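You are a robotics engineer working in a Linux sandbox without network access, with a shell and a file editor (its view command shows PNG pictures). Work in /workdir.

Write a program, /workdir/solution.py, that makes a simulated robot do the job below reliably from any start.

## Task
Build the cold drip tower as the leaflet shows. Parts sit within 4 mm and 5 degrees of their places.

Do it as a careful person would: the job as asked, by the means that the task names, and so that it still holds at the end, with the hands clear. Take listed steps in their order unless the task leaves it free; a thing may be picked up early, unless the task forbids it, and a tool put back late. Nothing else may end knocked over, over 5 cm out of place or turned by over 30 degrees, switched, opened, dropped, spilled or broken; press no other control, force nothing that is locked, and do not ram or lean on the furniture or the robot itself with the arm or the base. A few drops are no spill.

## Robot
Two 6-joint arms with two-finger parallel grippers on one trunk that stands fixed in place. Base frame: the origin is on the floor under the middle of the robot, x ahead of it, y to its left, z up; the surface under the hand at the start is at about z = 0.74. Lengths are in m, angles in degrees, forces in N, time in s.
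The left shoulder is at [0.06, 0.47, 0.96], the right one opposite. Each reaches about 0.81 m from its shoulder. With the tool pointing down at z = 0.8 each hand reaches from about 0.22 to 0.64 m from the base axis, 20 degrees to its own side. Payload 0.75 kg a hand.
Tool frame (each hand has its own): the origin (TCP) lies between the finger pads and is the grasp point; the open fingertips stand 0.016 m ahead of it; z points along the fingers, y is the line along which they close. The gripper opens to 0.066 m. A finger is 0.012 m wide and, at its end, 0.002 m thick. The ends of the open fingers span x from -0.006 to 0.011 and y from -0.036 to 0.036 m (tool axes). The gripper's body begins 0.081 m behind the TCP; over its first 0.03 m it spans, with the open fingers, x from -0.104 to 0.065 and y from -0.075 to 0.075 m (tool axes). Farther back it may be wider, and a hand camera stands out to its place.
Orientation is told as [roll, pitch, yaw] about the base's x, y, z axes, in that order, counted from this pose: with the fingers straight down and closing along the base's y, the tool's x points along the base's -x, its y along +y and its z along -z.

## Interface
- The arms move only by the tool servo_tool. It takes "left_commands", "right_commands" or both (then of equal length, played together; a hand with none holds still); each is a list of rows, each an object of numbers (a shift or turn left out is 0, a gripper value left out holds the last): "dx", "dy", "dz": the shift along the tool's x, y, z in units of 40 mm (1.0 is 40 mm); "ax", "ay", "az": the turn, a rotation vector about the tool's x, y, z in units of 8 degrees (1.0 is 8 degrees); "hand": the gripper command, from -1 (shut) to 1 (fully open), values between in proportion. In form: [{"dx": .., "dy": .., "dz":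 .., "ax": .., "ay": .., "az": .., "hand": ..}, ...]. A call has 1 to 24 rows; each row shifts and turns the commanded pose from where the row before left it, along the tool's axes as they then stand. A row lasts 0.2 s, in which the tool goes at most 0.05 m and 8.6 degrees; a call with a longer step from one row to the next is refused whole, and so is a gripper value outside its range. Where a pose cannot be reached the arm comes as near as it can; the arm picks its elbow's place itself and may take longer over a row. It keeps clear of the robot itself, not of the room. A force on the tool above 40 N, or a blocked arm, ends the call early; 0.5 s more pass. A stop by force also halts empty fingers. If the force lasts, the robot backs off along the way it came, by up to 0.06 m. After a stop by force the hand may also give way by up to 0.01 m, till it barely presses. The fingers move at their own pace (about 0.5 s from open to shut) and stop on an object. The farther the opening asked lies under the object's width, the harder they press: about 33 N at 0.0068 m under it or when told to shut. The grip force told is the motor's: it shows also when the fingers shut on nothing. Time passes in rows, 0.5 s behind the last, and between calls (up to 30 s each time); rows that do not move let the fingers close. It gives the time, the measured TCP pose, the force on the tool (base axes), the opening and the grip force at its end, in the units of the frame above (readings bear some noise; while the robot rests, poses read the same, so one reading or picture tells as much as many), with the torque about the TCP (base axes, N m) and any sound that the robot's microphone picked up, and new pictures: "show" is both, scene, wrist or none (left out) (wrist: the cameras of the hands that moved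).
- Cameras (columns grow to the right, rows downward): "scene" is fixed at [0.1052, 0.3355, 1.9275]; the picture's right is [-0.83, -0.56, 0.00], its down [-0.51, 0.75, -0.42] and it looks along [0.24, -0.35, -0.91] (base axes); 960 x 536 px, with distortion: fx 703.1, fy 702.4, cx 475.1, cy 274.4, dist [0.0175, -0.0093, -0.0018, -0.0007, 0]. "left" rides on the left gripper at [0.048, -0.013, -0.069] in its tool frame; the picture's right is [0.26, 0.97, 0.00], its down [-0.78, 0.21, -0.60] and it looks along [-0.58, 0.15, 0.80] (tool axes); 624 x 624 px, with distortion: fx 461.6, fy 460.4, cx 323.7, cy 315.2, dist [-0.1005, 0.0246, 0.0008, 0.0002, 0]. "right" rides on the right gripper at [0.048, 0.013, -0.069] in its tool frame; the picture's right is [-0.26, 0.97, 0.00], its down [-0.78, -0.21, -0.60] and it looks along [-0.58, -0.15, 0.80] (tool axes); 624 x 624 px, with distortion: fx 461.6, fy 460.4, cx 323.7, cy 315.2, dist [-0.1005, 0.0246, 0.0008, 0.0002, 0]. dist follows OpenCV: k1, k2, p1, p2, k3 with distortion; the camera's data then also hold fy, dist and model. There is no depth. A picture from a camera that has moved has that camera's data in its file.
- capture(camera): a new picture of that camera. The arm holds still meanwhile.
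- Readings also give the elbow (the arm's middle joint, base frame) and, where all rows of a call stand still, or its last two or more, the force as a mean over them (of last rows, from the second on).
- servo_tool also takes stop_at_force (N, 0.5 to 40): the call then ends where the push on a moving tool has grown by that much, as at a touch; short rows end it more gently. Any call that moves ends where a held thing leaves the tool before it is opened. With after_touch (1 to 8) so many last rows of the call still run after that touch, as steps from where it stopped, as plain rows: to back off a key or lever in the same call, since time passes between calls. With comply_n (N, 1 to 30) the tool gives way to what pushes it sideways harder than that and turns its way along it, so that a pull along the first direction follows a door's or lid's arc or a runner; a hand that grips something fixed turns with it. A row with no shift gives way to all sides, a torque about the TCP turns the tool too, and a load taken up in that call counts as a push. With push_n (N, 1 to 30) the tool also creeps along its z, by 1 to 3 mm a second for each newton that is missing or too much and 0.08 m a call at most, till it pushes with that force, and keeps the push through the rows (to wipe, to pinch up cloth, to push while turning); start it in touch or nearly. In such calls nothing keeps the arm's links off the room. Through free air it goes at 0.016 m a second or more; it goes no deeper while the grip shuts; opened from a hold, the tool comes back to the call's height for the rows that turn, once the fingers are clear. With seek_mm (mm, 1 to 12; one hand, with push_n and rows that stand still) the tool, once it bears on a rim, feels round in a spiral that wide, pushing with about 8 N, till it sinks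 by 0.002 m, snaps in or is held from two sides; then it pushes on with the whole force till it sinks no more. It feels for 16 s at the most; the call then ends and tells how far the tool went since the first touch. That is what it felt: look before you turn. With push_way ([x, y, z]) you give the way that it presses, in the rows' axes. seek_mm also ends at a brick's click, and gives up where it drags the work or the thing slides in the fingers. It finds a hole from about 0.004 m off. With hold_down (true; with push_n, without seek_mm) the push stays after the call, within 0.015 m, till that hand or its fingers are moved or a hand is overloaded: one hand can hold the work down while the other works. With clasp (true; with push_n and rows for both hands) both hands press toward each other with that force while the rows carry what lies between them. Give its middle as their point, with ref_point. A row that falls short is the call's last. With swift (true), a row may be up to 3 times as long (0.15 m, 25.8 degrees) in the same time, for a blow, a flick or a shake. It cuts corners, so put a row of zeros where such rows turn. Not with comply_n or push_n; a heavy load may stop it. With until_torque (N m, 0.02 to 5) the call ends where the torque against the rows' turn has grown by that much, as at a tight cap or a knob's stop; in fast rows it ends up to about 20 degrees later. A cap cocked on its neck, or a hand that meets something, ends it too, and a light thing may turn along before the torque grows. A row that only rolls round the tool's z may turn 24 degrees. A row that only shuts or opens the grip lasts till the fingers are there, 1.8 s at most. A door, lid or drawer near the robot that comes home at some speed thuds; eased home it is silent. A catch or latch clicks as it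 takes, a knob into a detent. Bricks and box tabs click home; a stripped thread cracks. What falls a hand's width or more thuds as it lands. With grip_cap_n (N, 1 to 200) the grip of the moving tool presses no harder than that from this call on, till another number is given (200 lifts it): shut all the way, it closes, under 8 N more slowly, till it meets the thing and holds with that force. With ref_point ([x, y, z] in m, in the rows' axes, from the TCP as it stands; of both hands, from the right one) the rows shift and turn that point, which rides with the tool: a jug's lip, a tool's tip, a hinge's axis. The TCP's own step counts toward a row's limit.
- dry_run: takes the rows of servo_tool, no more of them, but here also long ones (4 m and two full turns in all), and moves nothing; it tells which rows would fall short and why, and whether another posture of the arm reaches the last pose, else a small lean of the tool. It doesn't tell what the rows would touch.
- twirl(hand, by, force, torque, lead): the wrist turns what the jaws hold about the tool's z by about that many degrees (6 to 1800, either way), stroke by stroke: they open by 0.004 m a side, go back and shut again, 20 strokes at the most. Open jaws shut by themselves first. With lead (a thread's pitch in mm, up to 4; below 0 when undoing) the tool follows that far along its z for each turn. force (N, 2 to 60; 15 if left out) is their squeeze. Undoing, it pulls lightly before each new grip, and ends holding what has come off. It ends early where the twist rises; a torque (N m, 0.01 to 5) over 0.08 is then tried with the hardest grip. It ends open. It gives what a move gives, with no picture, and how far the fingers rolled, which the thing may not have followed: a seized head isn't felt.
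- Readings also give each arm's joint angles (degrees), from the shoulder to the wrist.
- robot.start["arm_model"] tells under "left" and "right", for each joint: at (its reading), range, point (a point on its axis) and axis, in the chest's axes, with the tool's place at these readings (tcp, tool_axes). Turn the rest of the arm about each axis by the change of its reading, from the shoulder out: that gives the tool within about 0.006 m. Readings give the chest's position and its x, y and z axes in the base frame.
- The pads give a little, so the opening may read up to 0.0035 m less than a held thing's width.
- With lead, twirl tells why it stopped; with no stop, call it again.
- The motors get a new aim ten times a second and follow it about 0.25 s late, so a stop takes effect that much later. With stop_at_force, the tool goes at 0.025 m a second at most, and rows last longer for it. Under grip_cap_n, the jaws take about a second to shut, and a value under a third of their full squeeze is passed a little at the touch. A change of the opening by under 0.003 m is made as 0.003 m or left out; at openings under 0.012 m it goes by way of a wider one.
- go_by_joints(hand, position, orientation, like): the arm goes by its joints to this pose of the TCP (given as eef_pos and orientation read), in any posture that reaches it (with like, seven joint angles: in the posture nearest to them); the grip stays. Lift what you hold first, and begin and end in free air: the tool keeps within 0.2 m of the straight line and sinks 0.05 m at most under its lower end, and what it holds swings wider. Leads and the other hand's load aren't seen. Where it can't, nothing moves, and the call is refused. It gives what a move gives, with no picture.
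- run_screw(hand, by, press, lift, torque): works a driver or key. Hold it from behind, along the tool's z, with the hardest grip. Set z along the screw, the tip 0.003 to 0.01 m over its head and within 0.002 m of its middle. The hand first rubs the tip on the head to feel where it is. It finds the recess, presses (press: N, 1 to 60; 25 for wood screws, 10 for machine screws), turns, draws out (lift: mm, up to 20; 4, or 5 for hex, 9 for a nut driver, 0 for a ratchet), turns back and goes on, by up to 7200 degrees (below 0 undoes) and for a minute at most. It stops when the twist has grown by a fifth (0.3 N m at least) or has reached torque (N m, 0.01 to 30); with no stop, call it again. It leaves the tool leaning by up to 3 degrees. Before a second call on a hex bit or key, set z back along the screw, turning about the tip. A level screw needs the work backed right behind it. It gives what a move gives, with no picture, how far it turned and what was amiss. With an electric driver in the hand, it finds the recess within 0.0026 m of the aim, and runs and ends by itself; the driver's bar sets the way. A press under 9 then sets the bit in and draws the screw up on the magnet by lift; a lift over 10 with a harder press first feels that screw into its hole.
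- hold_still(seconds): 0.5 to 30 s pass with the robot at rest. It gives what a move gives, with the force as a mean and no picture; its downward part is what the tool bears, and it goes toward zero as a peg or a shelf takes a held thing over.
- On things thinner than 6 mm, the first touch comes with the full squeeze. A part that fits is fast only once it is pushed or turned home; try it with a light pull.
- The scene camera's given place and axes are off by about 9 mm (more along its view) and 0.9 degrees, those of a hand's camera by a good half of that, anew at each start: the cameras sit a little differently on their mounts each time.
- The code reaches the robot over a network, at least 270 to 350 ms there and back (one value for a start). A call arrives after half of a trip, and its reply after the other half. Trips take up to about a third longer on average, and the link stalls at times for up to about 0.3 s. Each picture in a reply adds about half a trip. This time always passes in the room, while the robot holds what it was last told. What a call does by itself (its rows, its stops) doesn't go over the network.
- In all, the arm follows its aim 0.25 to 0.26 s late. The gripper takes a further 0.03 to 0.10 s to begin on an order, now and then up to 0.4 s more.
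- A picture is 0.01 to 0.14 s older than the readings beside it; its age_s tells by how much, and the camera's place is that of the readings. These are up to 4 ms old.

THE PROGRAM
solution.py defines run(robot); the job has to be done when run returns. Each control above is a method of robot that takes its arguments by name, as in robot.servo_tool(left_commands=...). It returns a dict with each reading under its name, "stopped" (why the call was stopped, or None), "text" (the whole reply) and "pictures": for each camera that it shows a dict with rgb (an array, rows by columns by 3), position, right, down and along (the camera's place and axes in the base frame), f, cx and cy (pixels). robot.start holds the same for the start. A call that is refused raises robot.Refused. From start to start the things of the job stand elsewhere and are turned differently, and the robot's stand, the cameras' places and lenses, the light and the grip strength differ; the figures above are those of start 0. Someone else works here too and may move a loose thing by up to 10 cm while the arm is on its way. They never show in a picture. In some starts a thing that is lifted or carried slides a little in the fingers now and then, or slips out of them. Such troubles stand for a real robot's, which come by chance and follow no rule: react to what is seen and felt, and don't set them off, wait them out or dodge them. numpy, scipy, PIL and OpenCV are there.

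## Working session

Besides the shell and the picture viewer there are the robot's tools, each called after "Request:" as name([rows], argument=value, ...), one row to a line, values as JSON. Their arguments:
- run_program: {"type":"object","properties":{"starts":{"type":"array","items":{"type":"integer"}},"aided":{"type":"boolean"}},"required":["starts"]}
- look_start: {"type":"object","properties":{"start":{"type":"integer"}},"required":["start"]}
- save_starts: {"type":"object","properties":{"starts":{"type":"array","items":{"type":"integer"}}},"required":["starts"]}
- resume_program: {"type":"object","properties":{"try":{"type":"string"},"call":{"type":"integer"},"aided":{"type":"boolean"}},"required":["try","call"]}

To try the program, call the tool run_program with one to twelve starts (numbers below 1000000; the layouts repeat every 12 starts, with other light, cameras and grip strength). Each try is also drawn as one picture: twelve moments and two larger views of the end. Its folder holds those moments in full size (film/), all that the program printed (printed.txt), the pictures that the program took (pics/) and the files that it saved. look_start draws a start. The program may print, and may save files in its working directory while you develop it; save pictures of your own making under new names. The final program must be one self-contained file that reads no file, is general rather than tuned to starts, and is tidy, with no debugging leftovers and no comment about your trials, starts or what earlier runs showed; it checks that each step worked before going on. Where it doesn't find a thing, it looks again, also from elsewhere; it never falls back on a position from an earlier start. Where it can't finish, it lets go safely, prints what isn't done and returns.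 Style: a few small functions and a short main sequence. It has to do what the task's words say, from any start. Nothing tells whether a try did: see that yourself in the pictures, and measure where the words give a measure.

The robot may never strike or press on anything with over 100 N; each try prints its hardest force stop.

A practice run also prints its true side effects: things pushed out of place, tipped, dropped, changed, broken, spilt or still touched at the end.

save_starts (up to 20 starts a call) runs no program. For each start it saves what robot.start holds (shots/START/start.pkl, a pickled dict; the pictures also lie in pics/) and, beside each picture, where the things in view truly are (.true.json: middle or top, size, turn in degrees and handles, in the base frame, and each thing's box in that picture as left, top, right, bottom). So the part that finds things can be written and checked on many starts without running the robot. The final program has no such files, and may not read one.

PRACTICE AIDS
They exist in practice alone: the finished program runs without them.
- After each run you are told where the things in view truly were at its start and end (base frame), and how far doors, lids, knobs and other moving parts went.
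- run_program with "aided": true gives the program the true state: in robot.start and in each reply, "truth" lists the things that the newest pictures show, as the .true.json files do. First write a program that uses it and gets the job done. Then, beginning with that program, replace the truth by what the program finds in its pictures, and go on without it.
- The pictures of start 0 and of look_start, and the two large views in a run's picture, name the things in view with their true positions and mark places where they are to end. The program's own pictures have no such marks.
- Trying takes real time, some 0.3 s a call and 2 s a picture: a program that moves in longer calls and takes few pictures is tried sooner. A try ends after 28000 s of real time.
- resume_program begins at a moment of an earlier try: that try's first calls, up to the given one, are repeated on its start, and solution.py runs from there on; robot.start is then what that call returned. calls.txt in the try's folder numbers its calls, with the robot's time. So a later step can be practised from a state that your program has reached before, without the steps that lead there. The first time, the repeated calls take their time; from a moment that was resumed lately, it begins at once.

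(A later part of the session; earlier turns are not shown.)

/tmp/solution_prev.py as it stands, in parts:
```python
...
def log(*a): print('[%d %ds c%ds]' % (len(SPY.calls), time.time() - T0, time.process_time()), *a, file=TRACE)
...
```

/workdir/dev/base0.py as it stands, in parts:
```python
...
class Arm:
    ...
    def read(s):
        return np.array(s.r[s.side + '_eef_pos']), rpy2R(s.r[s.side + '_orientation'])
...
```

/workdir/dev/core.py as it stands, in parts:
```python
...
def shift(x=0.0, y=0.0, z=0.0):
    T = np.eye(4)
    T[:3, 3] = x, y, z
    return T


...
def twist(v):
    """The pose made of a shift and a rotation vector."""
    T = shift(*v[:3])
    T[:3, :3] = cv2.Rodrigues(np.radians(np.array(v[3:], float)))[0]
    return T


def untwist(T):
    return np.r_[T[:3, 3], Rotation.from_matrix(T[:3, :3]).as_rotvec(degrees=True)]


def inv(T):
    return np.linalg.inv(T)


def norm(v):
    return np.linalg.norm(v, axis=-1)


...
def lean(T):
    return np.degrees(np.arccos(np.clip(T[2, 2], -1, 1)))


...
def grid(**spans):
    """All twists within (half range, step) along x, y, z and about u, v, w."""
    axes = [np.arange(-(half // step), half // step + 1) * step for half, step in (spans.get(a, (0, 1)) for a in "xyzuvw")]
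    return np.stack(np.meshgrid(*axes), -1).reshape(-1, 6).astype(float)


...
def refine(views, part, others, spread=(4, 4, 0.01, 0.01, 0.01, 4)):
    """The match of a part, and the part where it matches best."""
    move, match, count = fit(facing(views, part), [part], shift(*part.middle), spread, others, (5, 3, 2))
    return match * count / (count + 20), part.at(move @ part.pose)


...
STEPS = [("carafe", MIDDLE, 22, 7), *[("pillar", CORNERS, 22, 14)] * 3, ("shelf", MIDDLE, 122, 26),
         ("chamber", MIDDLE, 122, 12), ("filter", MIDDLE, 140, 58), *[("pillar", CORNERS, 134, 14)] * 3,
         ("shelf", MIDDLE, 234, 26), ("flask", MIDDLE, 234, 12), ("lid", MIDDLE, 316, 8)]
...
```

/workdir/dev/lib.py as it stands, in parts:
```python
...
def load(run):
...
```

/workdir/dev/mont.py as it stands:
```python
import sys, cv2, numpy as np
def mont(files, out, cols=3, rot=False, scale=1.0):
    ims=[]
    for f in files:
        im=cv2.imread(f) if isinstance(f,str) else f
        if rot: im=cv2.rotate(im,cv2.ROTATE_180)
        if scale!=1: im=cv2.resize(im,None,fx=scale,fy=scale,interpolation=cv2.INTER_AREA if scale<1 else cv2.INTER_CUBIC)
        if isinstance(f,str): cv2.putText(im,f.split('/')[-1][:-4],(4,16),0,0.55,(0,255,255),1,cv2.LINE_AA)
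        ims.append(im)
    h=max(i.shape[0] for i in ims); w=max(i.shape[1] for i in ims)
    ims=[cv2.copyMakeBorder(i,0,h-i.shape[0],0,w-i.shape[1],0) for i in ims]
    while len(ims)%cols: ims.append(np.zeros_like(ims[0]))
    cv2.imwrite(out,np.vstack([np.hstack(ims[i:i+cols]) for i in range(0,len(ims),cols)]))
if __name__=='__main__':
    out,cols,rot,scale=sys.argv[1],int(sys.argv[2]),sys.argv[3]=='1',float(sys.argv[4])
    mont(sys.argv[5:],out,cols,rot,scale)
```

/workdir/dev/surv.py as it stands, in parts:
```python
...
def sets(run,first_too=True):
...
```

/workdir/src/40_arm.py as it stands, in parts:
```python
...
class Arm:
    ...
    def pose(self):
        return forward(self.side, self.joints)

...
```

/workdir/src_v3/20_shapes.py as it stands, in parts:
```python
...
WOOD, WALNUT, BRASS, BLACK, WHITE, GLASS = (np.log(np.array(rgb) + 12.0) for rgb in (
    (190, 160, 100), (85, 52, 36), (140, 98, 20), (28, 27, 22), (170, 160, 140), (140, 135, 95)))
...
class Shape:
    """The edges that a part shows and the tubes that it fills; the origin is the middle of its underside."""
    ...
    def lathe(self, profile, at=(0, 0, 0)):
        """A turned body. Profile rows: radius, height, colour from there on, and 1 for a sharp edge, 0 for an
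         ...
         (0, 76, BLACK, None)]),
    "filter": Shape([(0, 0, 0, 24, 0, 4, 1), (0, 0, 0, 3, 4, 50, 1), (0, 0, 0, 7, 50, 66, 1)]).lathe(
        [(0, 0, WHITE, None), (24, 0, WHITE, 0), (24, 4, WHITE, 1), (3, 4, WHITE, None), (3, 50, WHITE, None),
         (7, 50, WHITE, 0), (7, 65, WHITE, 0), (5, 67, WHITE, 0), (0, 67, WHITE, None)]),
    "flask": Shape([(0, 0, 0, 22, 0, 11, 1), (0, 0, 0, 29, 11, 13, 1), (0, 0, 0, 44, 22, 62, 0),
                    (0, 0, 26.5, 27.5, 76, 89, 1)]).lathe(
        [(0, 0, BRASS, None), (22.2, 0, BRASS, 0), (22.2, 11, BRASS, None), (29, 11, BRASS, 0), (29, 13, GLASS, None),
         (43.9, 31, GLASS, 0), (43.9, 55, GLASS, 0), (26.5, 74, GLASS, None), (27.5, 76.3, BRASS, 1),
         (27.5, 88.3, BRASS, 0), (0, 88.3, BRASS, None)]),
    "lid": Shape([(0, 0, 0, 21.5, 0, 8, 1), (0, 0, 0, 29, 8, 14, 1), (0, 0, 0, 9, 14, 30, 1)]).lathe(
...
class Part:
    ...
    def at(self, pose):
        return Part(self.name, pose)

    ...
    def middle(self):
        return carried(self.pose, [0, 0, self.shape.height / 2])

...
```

```bash
cd /workdir/dev && cat acc.py | head -40; OMP_NUM_THREADS=1 python3 acc3.py 011; OMP_NUM_THREADS=1 python3 acc.py 011 | tail -30
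```

```text
"""relative error (load - tower) at hover, and final true offsets"""
from lib import *
import os,collections
TN={v:k for k,v in NAMES.items()}; TN['base']='tower base'
def tpose(t):
    c=np.array(t['centre'])*1000
    return shift(*c)@spin(Z,t['yaw']+90)@shift(-16*(t['name']=='walnut shelf'))
R=collections.defaultdict(list); F=collections.defaultdict(list)
for run in sorted(os.path.basename(os.path.dirname(p)) for pre in sys.argv[1:] for p in glob.glob(f'/workdir/runs/{pre}*/log.pkl')):
    V,calls=pickle.load(open(f'/workdir/runs/{run}/log.pkl','rb'))[:2]
    base=None
    for i,d in enumerate(V):
        for t in d['truth'] or []:
            if t['name']=='tower base': base=tpose(t)
        ms=d.get('measures',[])
        if d['tag']=='put' and ms and ms[-1]['who']=='measure_tower' and V[i-1]['tag']=='take':
            L=max(ms[:-1],key=lambda m:m['result'][1]); T=ms[-1]; name=L['parts'][0][0]
            mid=carried(L['result'][0]@L['parts'][0][1],[0,0,SHAPES[name].height/2]); tower=T['result'][0]@T['frame']
            ts=[tpose(t) for t in d['truth'] if t['name']==TN[name] and norm(np.array(t['centre'])*1000-mid)<30]
            if not ts: continue
            t=min(ts,key=lambda t:norm(t[:3,3]-mid))
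            hand=forward(d['side'],FakeArm(d['side'],d['cal']).true_joints(d['reading']))
            e=(mid-tower[:3,3])[:2]-(t[:3,3]-base[:3,3])[:2]; h=bearing(-hand[:,0]); e=spin(Z,-h)[:2,:2]@e
            R[name+str(int(tower[2,3]//100))].append((run[-7:],i,round(180-lean(hand)),*e.round(1),T['result'][2]))
        if d['tag']=='let_go' and ms:
            m=ms[-1]; name=m['parts'][0][0]; p=m['parts'][0][1]
            if p[2,3]<755: continue
            mid=carried(p,[0,0,SHAPES[name].height/2])
            ts=[tpose(t) for t in d['truth'] if t['name']==TN[name] and norm(np.array(t['centre'])*1000-mid)<30]
            if not ts: continue
            t=min(ts,key=lambda t:norm(t[:3,3]-mid))
            seats=[carried(base,c) for c in (CORNERS if name=='pillar' else MIDDLE)]
            e=min(((t[:3,3]-s)[:2] for s in seats),key=norm)
            hand=forward(d['side'],FakeArm(d['side'],d['cal']).true_joints(d['reading']))
            F[name+str(int(p[2,3]//100))].append(spin(Z,-bearing(-hand[:,0]))[:2,:2]@e)
for k,L in R.items():
    E=np.array([l[3:5] for l in L]); print('HOVER',k,len(L),'mean',E.mean(0),'sd',E.std(0),'worst',[tuple(map(str,l)) for l in sorted(L,key=lambda l:-norm(l[3:5]))[:3]])
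for k,L in F.items():
    E=np.array(L); print('FINAL',k,len(L),'mean',E.mean(0),'sd',E.std(0),'max',np.sort(norm(E))[-3:])
('lower', 'carafe7') 8 load [-1.94 -0.06  0.28] tower [-0.65 -0.11  0.81] rel [-1.29  0.05 -0.53] sd [0.45 0.74 0.17]
('lower', 'chamber8') 6 load [-1.33  0.16  0.87] tower [0.13 0.35 0.51] rel [-1.46 -0.18  0.36] sd [0.48 1.05 0.37]
('lower', 'filter8') 6 load [-0.87  0.19  2.21] tower [0.53 0.35 0.77] rel [-1.4  -0.16  1.44] sd [0.58 0.73 0.6 ]
('lower', 'flask9') 5 load [-1.32  1.21  1.46] tower [0.33 0.71 0.38] rel [-1.64  0.51  1.08] sd [0.78 0.67 0.12]
('lower', 'lid10') 4 load [-0.31  1.63  0.14] tower [0.88 0.83 0.33] rel [-1.18  0.8  -0.19] sd [0.54 0.45 0.48]
('lower', 'pillar7') 17 load [-1.25 -0.13  0.78] tower [-0.41 -0.07  0.59] rel [-0.84 -0.06  0.19] sd [0.86 0.79 0.62]
('lower', 'pillar8') 11 load [-1.52  0.11  0.86] tower [-0.82  0.32  0.56] rel [-0.7  -0.21  0.3 ] sd [0.75 0.62 0.39]
('lower', 'shelf8') 8 load [-1.1   0.04  0.61] tower [-0.73 -0.04  0.63] rel [-0.38  0.09 -0.01] sd [0.49 0.38 0.28]
('lower', 'shelf9') 6 load [-1.17  0.08  0.29] tower [-0.49  0.34 -0.17] rel [-0.68 -0.25  0.46] sd [0.66 0.67 0.49]
('put', 'carafe7') 10 load [-1.59  0.15  0.34] tower [-0.52  0.05  0.7 ] rel [-1.06  0.1  -0.36] sd [0.54 0.5  0.32]
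('put', 'chamber8') 6 load [-1.47  0.36  0.62] tower [-0.65  0.31  0.18] rel [-0.82  0.06  0.44] sd [0.39 0.59 0.39]
('put', 'filter8') 4 load [-1.28  1.28  2.49] tower [-0.49  0.79  0.09] rel [-0.78  0.5   2.39] sd [0.38 0.73 0.42]
('put', 'flask9') 5 load [-1.16  1.33  1.57] tower [-0.1   0.6   0.06] rel [-1.05  0.73  1.5 ] sd [0.57 0.74 0.18]
('put', 'lid10') 3 load [-0.55  2.01  0.44] tower [0.53 1.36 0.34] rel [-1.08  0.65  0.1 ] sd [0.52 0.56 0.26]
('put', 'pillar7') 16 load [-1.47 -0.09  0.66] tower [-0.58 -0.14  0.54] rel [-0.88  0.05  0.12] sd [0.79 0.94 0.66]
('put', 'pillar8') 17 load [-1.58  0.59  0.95] tower [-1.14  0.73  0.56] rel [-0.44 -0.14  0.4 ] sd [0.59 0.54 0.43]
('put', 'shelf8') 8 load [-1.21  0.05  0.73] tower [-0.72 -0.1   0.68] rel [-0.49  0.15  0.06] sd [0.36 0.53 0.3 ]
('put', 'shelf9') 15 load [-2.1   0.17  0.35] tower [-0.54  0.21  0.2 ] rel [-1.57 -0.04  0.16] sd [0.98 0.65 0.74]
HOVER carafe7 9 mean [-1.02  0.11] sd [0.54 0.52] worst [('start20', '21', '31', '-1.7', '0.2', '125'), ('start14', '35', '10', '-1.6', '0.5', '130'), ('start15', '21', '23', '-1.4', '-0.5', '80')]
HOVER pillar7 27 mean [-0.97 -0.24] sd [0.75 0.77] worst [('start15', '34', '30', '-2.4', '-0.9', '24'), ('start17', '27', '43', '-2.3', '0.9', '18'), ('start14', '47', '47', '-1.6', '1.8', '107')]
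HOVER shelf8 9 mean [-0.38  0.04] sd [0.44 0.61] worst [('start12', '51', '20', '-1.2', '-0.1', '222'), ('start16', '78', '21', '0.4', '-0.9', '317'), ('start18', '58', '10', '-0.9', '-0.2', '241')]
HOVER chamber8 7 mean [-0.86  0.04] sd [0.38 0.54] worst [('start12', '57', '20', '-1.3', '-0.8', '66'), ('start13', '51', '19', '-0.9', '0.9', '132'), ('start17', '57', '10', '-1.2', '-0.1', '151')]
HOVER filter8 7 mean [-0.93  0.1 ] sd [0.53 0.85] worst [('start12', '63', '21', '-1.6', '-1.4', '18'), ('start16', '90', '30', '-1.5', '0.1', '19'), ('start13', '57', '10', '-0.8', '1.2', '251')]
HOVER pillar8 24 mean [-0.97  0.01] sd [1.86 1.65] worst [('start16', '182', '30', '6.7', '2.3', '171'), ('start16', '162', '20', '-2.0', '5.9', '394'), ('start17', '75', '20', '-3.2', '-1.4', '3')]
HOVER shelf9 7 mean [-0.79 -0.31] sd [0.79 0.77] worst [('start12', '100', '55', '-2.0', '0.6', '203'), ('start12', '137', '20', '-1.7', '-1.0', '260'), ('start17', '103', '46', '0.1', '-1.5', '199')]
HOVER flask9 6 mean [-1.23  0.62] sd [0.63 0.72] worst [('start17', '121', '20', '-1.9', '0.9', '51'), ('start12', '144', '30', '-2.0', '0.1', '3'), ('start13', '87', '20', '-1.2', '1.4', '119')]
HOVER lid10 6 mean [-1.22  0.48] sd [0.81 0.66] worst [('start14', '127', '20', '-2.5', '0.1', '36'), ('start17', '127', '30', '-1.8', '0.1', '55'), ('start12', '150', '30', '-1.5', '-0.4', '45')]
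FINAL carafe7 9 mean [ 0.46 -0.15] sd [0.47 0.46] max [1.   1.   1.41]
FINAL pillar7 27 mean [0.18 0.09] sd [0.39 0.42] max [0.91 1.05 1.34]
FINAL shelf8 9 mean [0.64 0.17] sd [0.56 0.58] max [1.31 1.31 1.39]
FINAL chamber8 7 mean [0.8  0.28] sd [0.79 0.9 ] max [1.41 2.   2.24]
FINAL filter8 7 mean [ 2.3  -0.81] sd [0.73 0.48] max [2.24 3.61 3.61]
FINAL pillar8 20 mean [0.59 0.36] sd [0.44 0.5 ] max [1.44 1.51 1.57]
FINAL shelf9 6 mean [0.71 0.21] sd [0.29 0.56] max [1.04 1.08 1.31]
FINAL flask9 6 mean [ 1.61 -0.45] sd [0.41 0.62] max [2.   2.24 2.24]
FINAL lid10 6 mean [ 1.75 -0.52] sd [0.88 0.63] max [2.   2.83 3.16]
```

```bash
cd /workdir/dev && cat > zb.py <<'E'
from lib import *
import os,collections
R=collections.defaultdict(list)
for run in sorted(os.path.basename(os.path.dirname(p)) for pre in sys.argv[1:] for p in glob.glob(f'/workdir/runs/{pre}*/log.pkl')):
    V,calls=pickle.load(open(f'/workdir/runs/{run}/log.pkl','rb'))[:2]
    for i,d in enumerate(V):
        ms=d.get('measures',[])
        if d['tag']=='take' and ms and ms[0]['who']=='measure_part' and ms[0]['result'][1]>.5:
            m=ms[0]; name=m['parts'][0][0]; p=m['result'][0]@m['parts'][0][1]
            z=p[2,3]-(752 if p[2,3]>747 and name=='pillar' else 740)
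            if abs(z)<6: R[name,V[i-1]['tag']=='take' and V[i-1]['measures'][0]['who']=='measure_part'].append((z,m['result'][1]))
for k,L in sorted(R.items()): E=np.array(L); print(k,len(L),E.mean(0),E.std(0))
E
python3 zb.py 011; python3 - <<'E'
import json
d=json.load(open('/workdir/shots/0/pics/000_scene.true.json'))
d=d if isinstance(d,list) else d.get('things',d)
for t in d: print({k:v for k,v in t.items() if k not in('box',)})
E
```

```text
('carafe', False) 10 [1.21 0.84] [0.18 0.07]
('carafe', True) 10 [1.02 0.73] [0.28 0.07]
('chamber', False) 9 [0.57 0.74] [0.78 0.03]
('chamber', True) 9 [0.46 0.73] [0.72 0.05]
('filter', False) 7 [1.18 0.72] [0.48 0.02]
('filter', True) 7 [2.22 0.69] [0.86 0.02]
('flask', False) 6 [1.58 0.86] [0.61 0.08]
('flask', True) 6 [1.7  0.81] [0.67 0.09]
('lid', False) 6 [0.82 0.79] [1.12 0.07]
('lid', True) 6 [0.9  0.82] [1.26 0.07]
('pillar', False) 61 [0.61 0.86] [0.79 0.08]
('pillar', True) 61 [0.67 0.85] [0.88 0.08]
('shelf', False) 16 [0.09 0.82] [1.02 0.03]
('shelf', True) 16 [0.25 0.8 ] [1.03 0.02]
{'name': 'tower base', 'centre': [0.539, -0.124, 0.758], 'size': [0.166, 0.166, 0.036], 'yaw': -87.0, 'tilt': 0, 'foot_top_z': [0.74, 0.776]}
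{'name': 'walnut pillar', 'centre': [0.529, 0.209, 0.815], 'size': [0.022, 0.021, 0.126], 'yaw': 90.0, 'tilt': 0, 'foot_top_z': [0.752, 0.878]}
{'name': 'walnut pillar', 'centre': [0.529, 0.153, 0.815], 'size': [0.022, 0.021, 0.126], 'yaw': 90.0, 'tilt': 0, 'foot_top_z': [0.752, 0.878]}
{'name': 'walnut pillar', 'centre': [0.529, 0.097, 0.815], 'size': [0.022, 0.021, 0.126], 'yaw': 90.0, 'tilt': 0, 'foot_top_z': [0.752, 0.878]}
{'name': 'walnut pillar', 'centre': [0.585, 0.209, 0.815], 'size': [0.022, 0.021, 0.126], 'yaw': 90.0, 'tilt': 0, 'foot_top_z': [0.752, 0.878]}
{'name': 'walnut pillar', 'centre': [0.585, 0.153, 0.815], 'size': [0.022, 0.021, 0.126], 'yaw': 90.0, 'tilt': 0, 'foot_top_z': [0.752, 0.878]}
{'name': 'walnut pillar', 'centre': [0.585, 0.097, 0.815], 'size': [0.022, 0.021, 0.126], 'yaw': 90.0, 'tilt': 0, 'foot_top_z': [0.752, 0.878]}
{'name': 'walnut shelf', 'centre': [0.423, 0.059, 0.746], 'size': [0.14, 0.125, 0.012], 'yaw': -90.0, 'tilt': 0, 'foot_top_z': [0.74, 0.752]}
{'name': 'walnut shelf', 'centre': [0.417, 0.221, 0.746], 'size': [0.14, 0.125, 0.012], 'yaw': -96.0, 'tilt': 0, 'foot_top_z': [0.74, 0.752]}
{'name': 'glass carafe', 'centre': [0.359, -0.215, 0.782], 'size': [0.076, 0.076, 0.084], 'yaw': 69.0, 'tilt': 0, 'foot_top_z': [0.74, 0.824]}
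{'name': 'grounds chamber', 'centre': [0.678, -0.412, 0.778], 'size': [0.058, 0.058, 0.076], 'yaw': -134.0, 'tilt': 0, 'foot_top_z': [0.74, 0.816]}
{'name': 'white filter', 'centre': [0.456, -0.286, 0.774], 'size': [0.048, 0.048, 0.068], 'yaw': -9.0, 'tilt': 0, 'foot_top_z': [0.74, 0.808]}
{'name': 'water flask', 'centre': [0.575, -0.275, 0.785], 'size': [0.088, 0.086, 0.09], 'yaw': 90.0, 'tilt': 0, 'foot_top_z': [0.74, 0.83]}
{'name': 'flask lid', 'centre': [0.505, -0.438, 0.755], 'size': [0.058, 0.058, 0.031], 'yaw': -12.0, 'tilt': 0, 'foot_top_z': [0.74, 0.771]}
```

```bash
cd /workdir && python3 - <<'E'
import re
p='src/20_shapes.py'; t=open(p).read()
t=t.replace('''    "filter": Shape([(0, 0, 0, 24, 0, 4, 1), (0, 0, 0, 3, 4, 50, 1), (0, 0, 0, 7, 50, 66, 1)]).lathe(
        [(0, 0, WHITE, None), (24, 0, WHITE, 0), (24, 4, WHITE, 1), (3, 4, WHITE, None), (3, 50, WHITE, None),
         (7, 50, WHITE, 0), (7, 65, WHITE, 0), (5, 67, WHITE, 0), (0, 67, WHITE, None)]),''',
'''    "filter": Shape([(0, 0, 0, 24, 0, 4, 1), (0, 0, 0, 3, 4, 51, 1), (0, 0, 0, 7, 51, 68, 1)]).lathe(
        [(0, 0, WHITE, None), (24, 0, WHITE, 0), (24, 4, WHITE, 1), (3, 4, WHITE, None), (3, 51.5, WHITE, None),
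         (7, 51.5, WHITE, 0), (7, 66.5, WHITE, 0), (5, 68.5, WHITE, 0), (0, 68.5, WHITE, None)]),''')
t=t.replace('''(0, 0, 26.5, 27.5, 76, 89, 1)]).lathe(''','''(0, 0, 26.5, 27.5, 77, 90, 1)]).lathe(''')
t=t.replace('''(43.9, 31, GLASS, 0), (43.9, 55, GLASS, 0), (26.5, 74, GLASS, None), (27.5, 76.3, BRASS, 1),
         (27.5, 88.3, BRASS, 0), (0, 88.3, BRASS, None)]),''','''(43.9, 31.5, GLASS, 0), (43.9, 56, GLASS, 0), (26.5, 75, GLASS, None), (27.5, 77.4, BRASS, 1),
         (27.5, 89.4, BRASS, 0), (0, 89.4, BRASS, None)]),''')
open(p,'w').write(t)
E
python3 dev/build.py dev/spy.py; cat > dev/seatm.py <<'E'
from surv import *
def at_seat(views,seats,others):
    starts=[twist(v) for v in grid(u=(10,10),v=(10,10))]
    tried=[(*refine(views,seat.at(seat.pose@shift(z=lean(s)/2)@s),others,[4,4,4,5,5,4]),seat) for seat in seats for s in starts]
    m,p,s=max(tried,key=first); m0=max(refine(views,s,others,[1,1,1,.3,.3,1])[0] for s in seats)
    return '%.2f (tight %.2f) %s'%(m,m0,untwist(inv(s.pose)@p.pose).round(1))
for run in sys.argv[1:]:
    for views,P in sets(run)[:int(os.environ.get('N',4))]:
        base=[p for p,_ in P if p.name=='base'][0]
        tower=sorted([p for p,_ in P if norm(p.middle[:2]-base.middle[:2])<80],key=lambda p:(p.pose[2,3]+(-5 if p.name in('carafe','shelf','chamber') else 0)+(-10 if p.name=='filter' else 0)+(2 if p.name in('chamber','flask') else 0)+(-9 if p.name=='shelf' else 0)))
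        n=len(tower)-1; allp=[p for p,_ in P]
        s=f'{run} v{views[0].number} n={n} '
        if n<13:
            name,cs,h,_=STEPS[n]
            seats=[Part(name,base.pose@shift(*c[:2],h)) for c in cs]; seats=[q for q in seats if all(norm(q.middle-p.middle)>9 for p in tower if p.name==name)]
            if seats: s+=f'EMPTY {name} {at_seat(views,seats,allp)} '
        if n:
            name,cs,h,_=STEPS[n-1]
            seats=[Part(name,base.pose@shift(*c[:2],h)) for c in cs]
            for q in seats:
                own=[p for p in tower if p.name==name and norm(q.middle-p.middle)<9]
                if own: s+=f'| FILLED {name} {at_seat(views,[q],[p for p in allp if p is not own[0]])}'
        print(s,flush=True)
        for v in views: v.maps=None
E
cd dev; (OMP_NUM_THREADS=1 python3 seatm.py 011_start12 011_start13 011_start14 011_start15 011_start17 > ../v/s1.txt 2>&1 & OMP_NUM_THREADS=1 python3 seatm.py 011_start16 011_start18 011_start19 011_start20 > ../v/s2.txt 2>&1; wait); cat ../v/s1.txt ../v/s2.txt
```

```text
011_start12 v0 n=0 EMPTY carafe 0.23 (tight 0.20) [-2.6  1.5  5.8 11.8 -7.1  0.1] 
011_start12 v111 n=10 EMPTY shelf 0.18 (tight 0.17) [ 0.2 -1.3  4.9 -0.6  9.6 -0.1] | FILLED pillar 0.74 (tight 0.73) [-0.1 -1.1 -0.7 -0.2  0.4 -0. ]| FILLED pillar 0.75 (tight 0.77) [ 0.7 -0.2 -1.3 -0.1  0.4  0. ]| FILLED pillar 0.66 (tight 0.64) [ 0.3  0.5 -1.4  0.1  0.6  0. ]
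011_start12 v123 n=10 EMPTY shelf 0.17 (tight 0.13) [ 0.1  0.2  5.5 -9.6 -1.2  0.7] | FILLED pillar 0.78 (tight 0.78) [ 0.6  0.1  0.   0.5 -0.3  0. ]| FILLED pillar 0.81 (tight 0.80) [ 0.9 -0.5 -0.1  0.3 -0.1  0. ]| FILLED pillar 0.74 (tight 0.77) [ 0.2  0.5 -0.3  0.5  0.3  0. ]
011_start13 v0 n=0 EMPTY carafe 0.19 (tight 0.16) [  2.3  -2.7   3.   -2.3 -11.3  -0.1] 
011_start14 v0 n=0 EMPTY carafe 0.21 (tight 0.18) [ -2.1  -2.3   4.6 -11.3  -8.1  -0.1] 
011_start14 v20 n=0 EMPTY carafe 0.23 (tight 0.20) [-4.   0.5  5.3 10.7  2.1  0. ] 
011_start15 v0 n=0 EMPTY carafe 0.21 (tight 0.17) [-1.4  1.3  6.4 -9.3 -8.6 -0. ] 
011_start15 v52 n=5 EMPTY chamber 0.18 (tight 0.13) [  3.2  -1.6   6.9 -11.5   7.7   0.1] | FILLED shelf 0.64 (tight 0.65) [ 1.2 -0.7 -0.5 -0.2  0.1  0.2]
011_start15 v64 n=5 EMPTY chamber 0.18 (tight 0.11) [-2.3  3.   5.9  2.6 -8.2  0.1] | FILLED shelf 0.65 (tight 0.65) [ 0.5 -0.4 -0.  -0.2  0.5  0.2]
011_start15 v76 n=5 EMPTY chamber 0.19 (tight 0.14) [  0.2  -0.8   7.9 -10.6   8.8   0. ] | FILLED shelf 0.63 (tight 0.64) [ 1.  -0.5 -0.2 -0.  -0.1  0.3]
011_start17 v0 n=0 EMPTY carafe 0.20 (tight 0.17) [-2.1 -1.   3.5  9.1  1.5  0. ] 
011_start17 v107 n=11 EMPTY flask 0.15 (tight 0.09) [  2.1   1.8   6.8  -8.8 -10.7   0. ] | FILLED shelf 0.62 (tight 0.62) [-0.6  0.3  0.2  0.   0.4  0.4]
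011_start16 v0 n=0 EMPTY carafe 0.21 (tight 0.19) [-1.7 -0.9  3.3 10.3  1.6  0. ] 
011_start16 v19 n=0 EMPTY carafe 0.19 (tight 0.19) [0.6 0.8 0.4 0.6 0.2 0. ] 
011_start16 v44 n=1 EMPTY pillar 0.18 (tight 0.13) [ 2.6  0.3  6.3 -9.8  8.6  0. ] | FILLED carafe 0.57 (tight 0.58) [ 0.   1.  -0.4  0.6  0.2  0. ]
011_start16 v105 n=9 EMPTY pillar 0.17 (tight 0.14) [  2.    1.9   5.6   1.3 -11.6   0. ] | FILLED pillar 0.83 (tight 0.84) [ 0.7 -0.  -0.2  0.3 -0.1  0. ]| FILLED pillar 0.76 (tight 0.74) [ 0.3 -1.   0.1 -0.2  0.5  0. ]
011_start18 v0 n=0 EMPTY carafe 0.18 (tight 0.16) [-0.8 -2.   5.9  8.4 11.3  0.1] 
011_start18 v24 n=1 EMPTY pillar 0.20 (tight 0.17) [ 0.9  1.1  4.9 -9.2  0.1 -0. ] | FILLED carafe 0.54 (tight 0.52) [ 0.2 -0.5 -0.5 -0.8 -0.2  0. ]
011_start18 v63 n=5 EMPTY chamber 0.16 (tight 0.16) [ 1.2 -1.1  1.1 -0.9 -0.8 -0. ] | FILLED shelf 0.72 (tight 0.72) [-0.3 -0.2 -0.3 -0.  -0.2  0.2]
011_start18 v78 n=5 EMPTY chamber 0.15 (tight 0.13) [ 1.1 -2.9  4.1 -2.1  8.7  0.1] | FILLED shelf 0.69 (tight 0.69) [-0.3 -0.2 -0.  -0.   0.2  0.3]
011_start19 v0 n=0 EMPTY carafe 0.19 (tight 0.18) [-1.7 -0.7  3.4  0.3 -8.1  0. ] 
011_start20 v0 n=0 EMPTY carafe 0.18 (tight 0.15) [-2.5  0.1  5.  -9.8 -7.6 -0.1] 
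```

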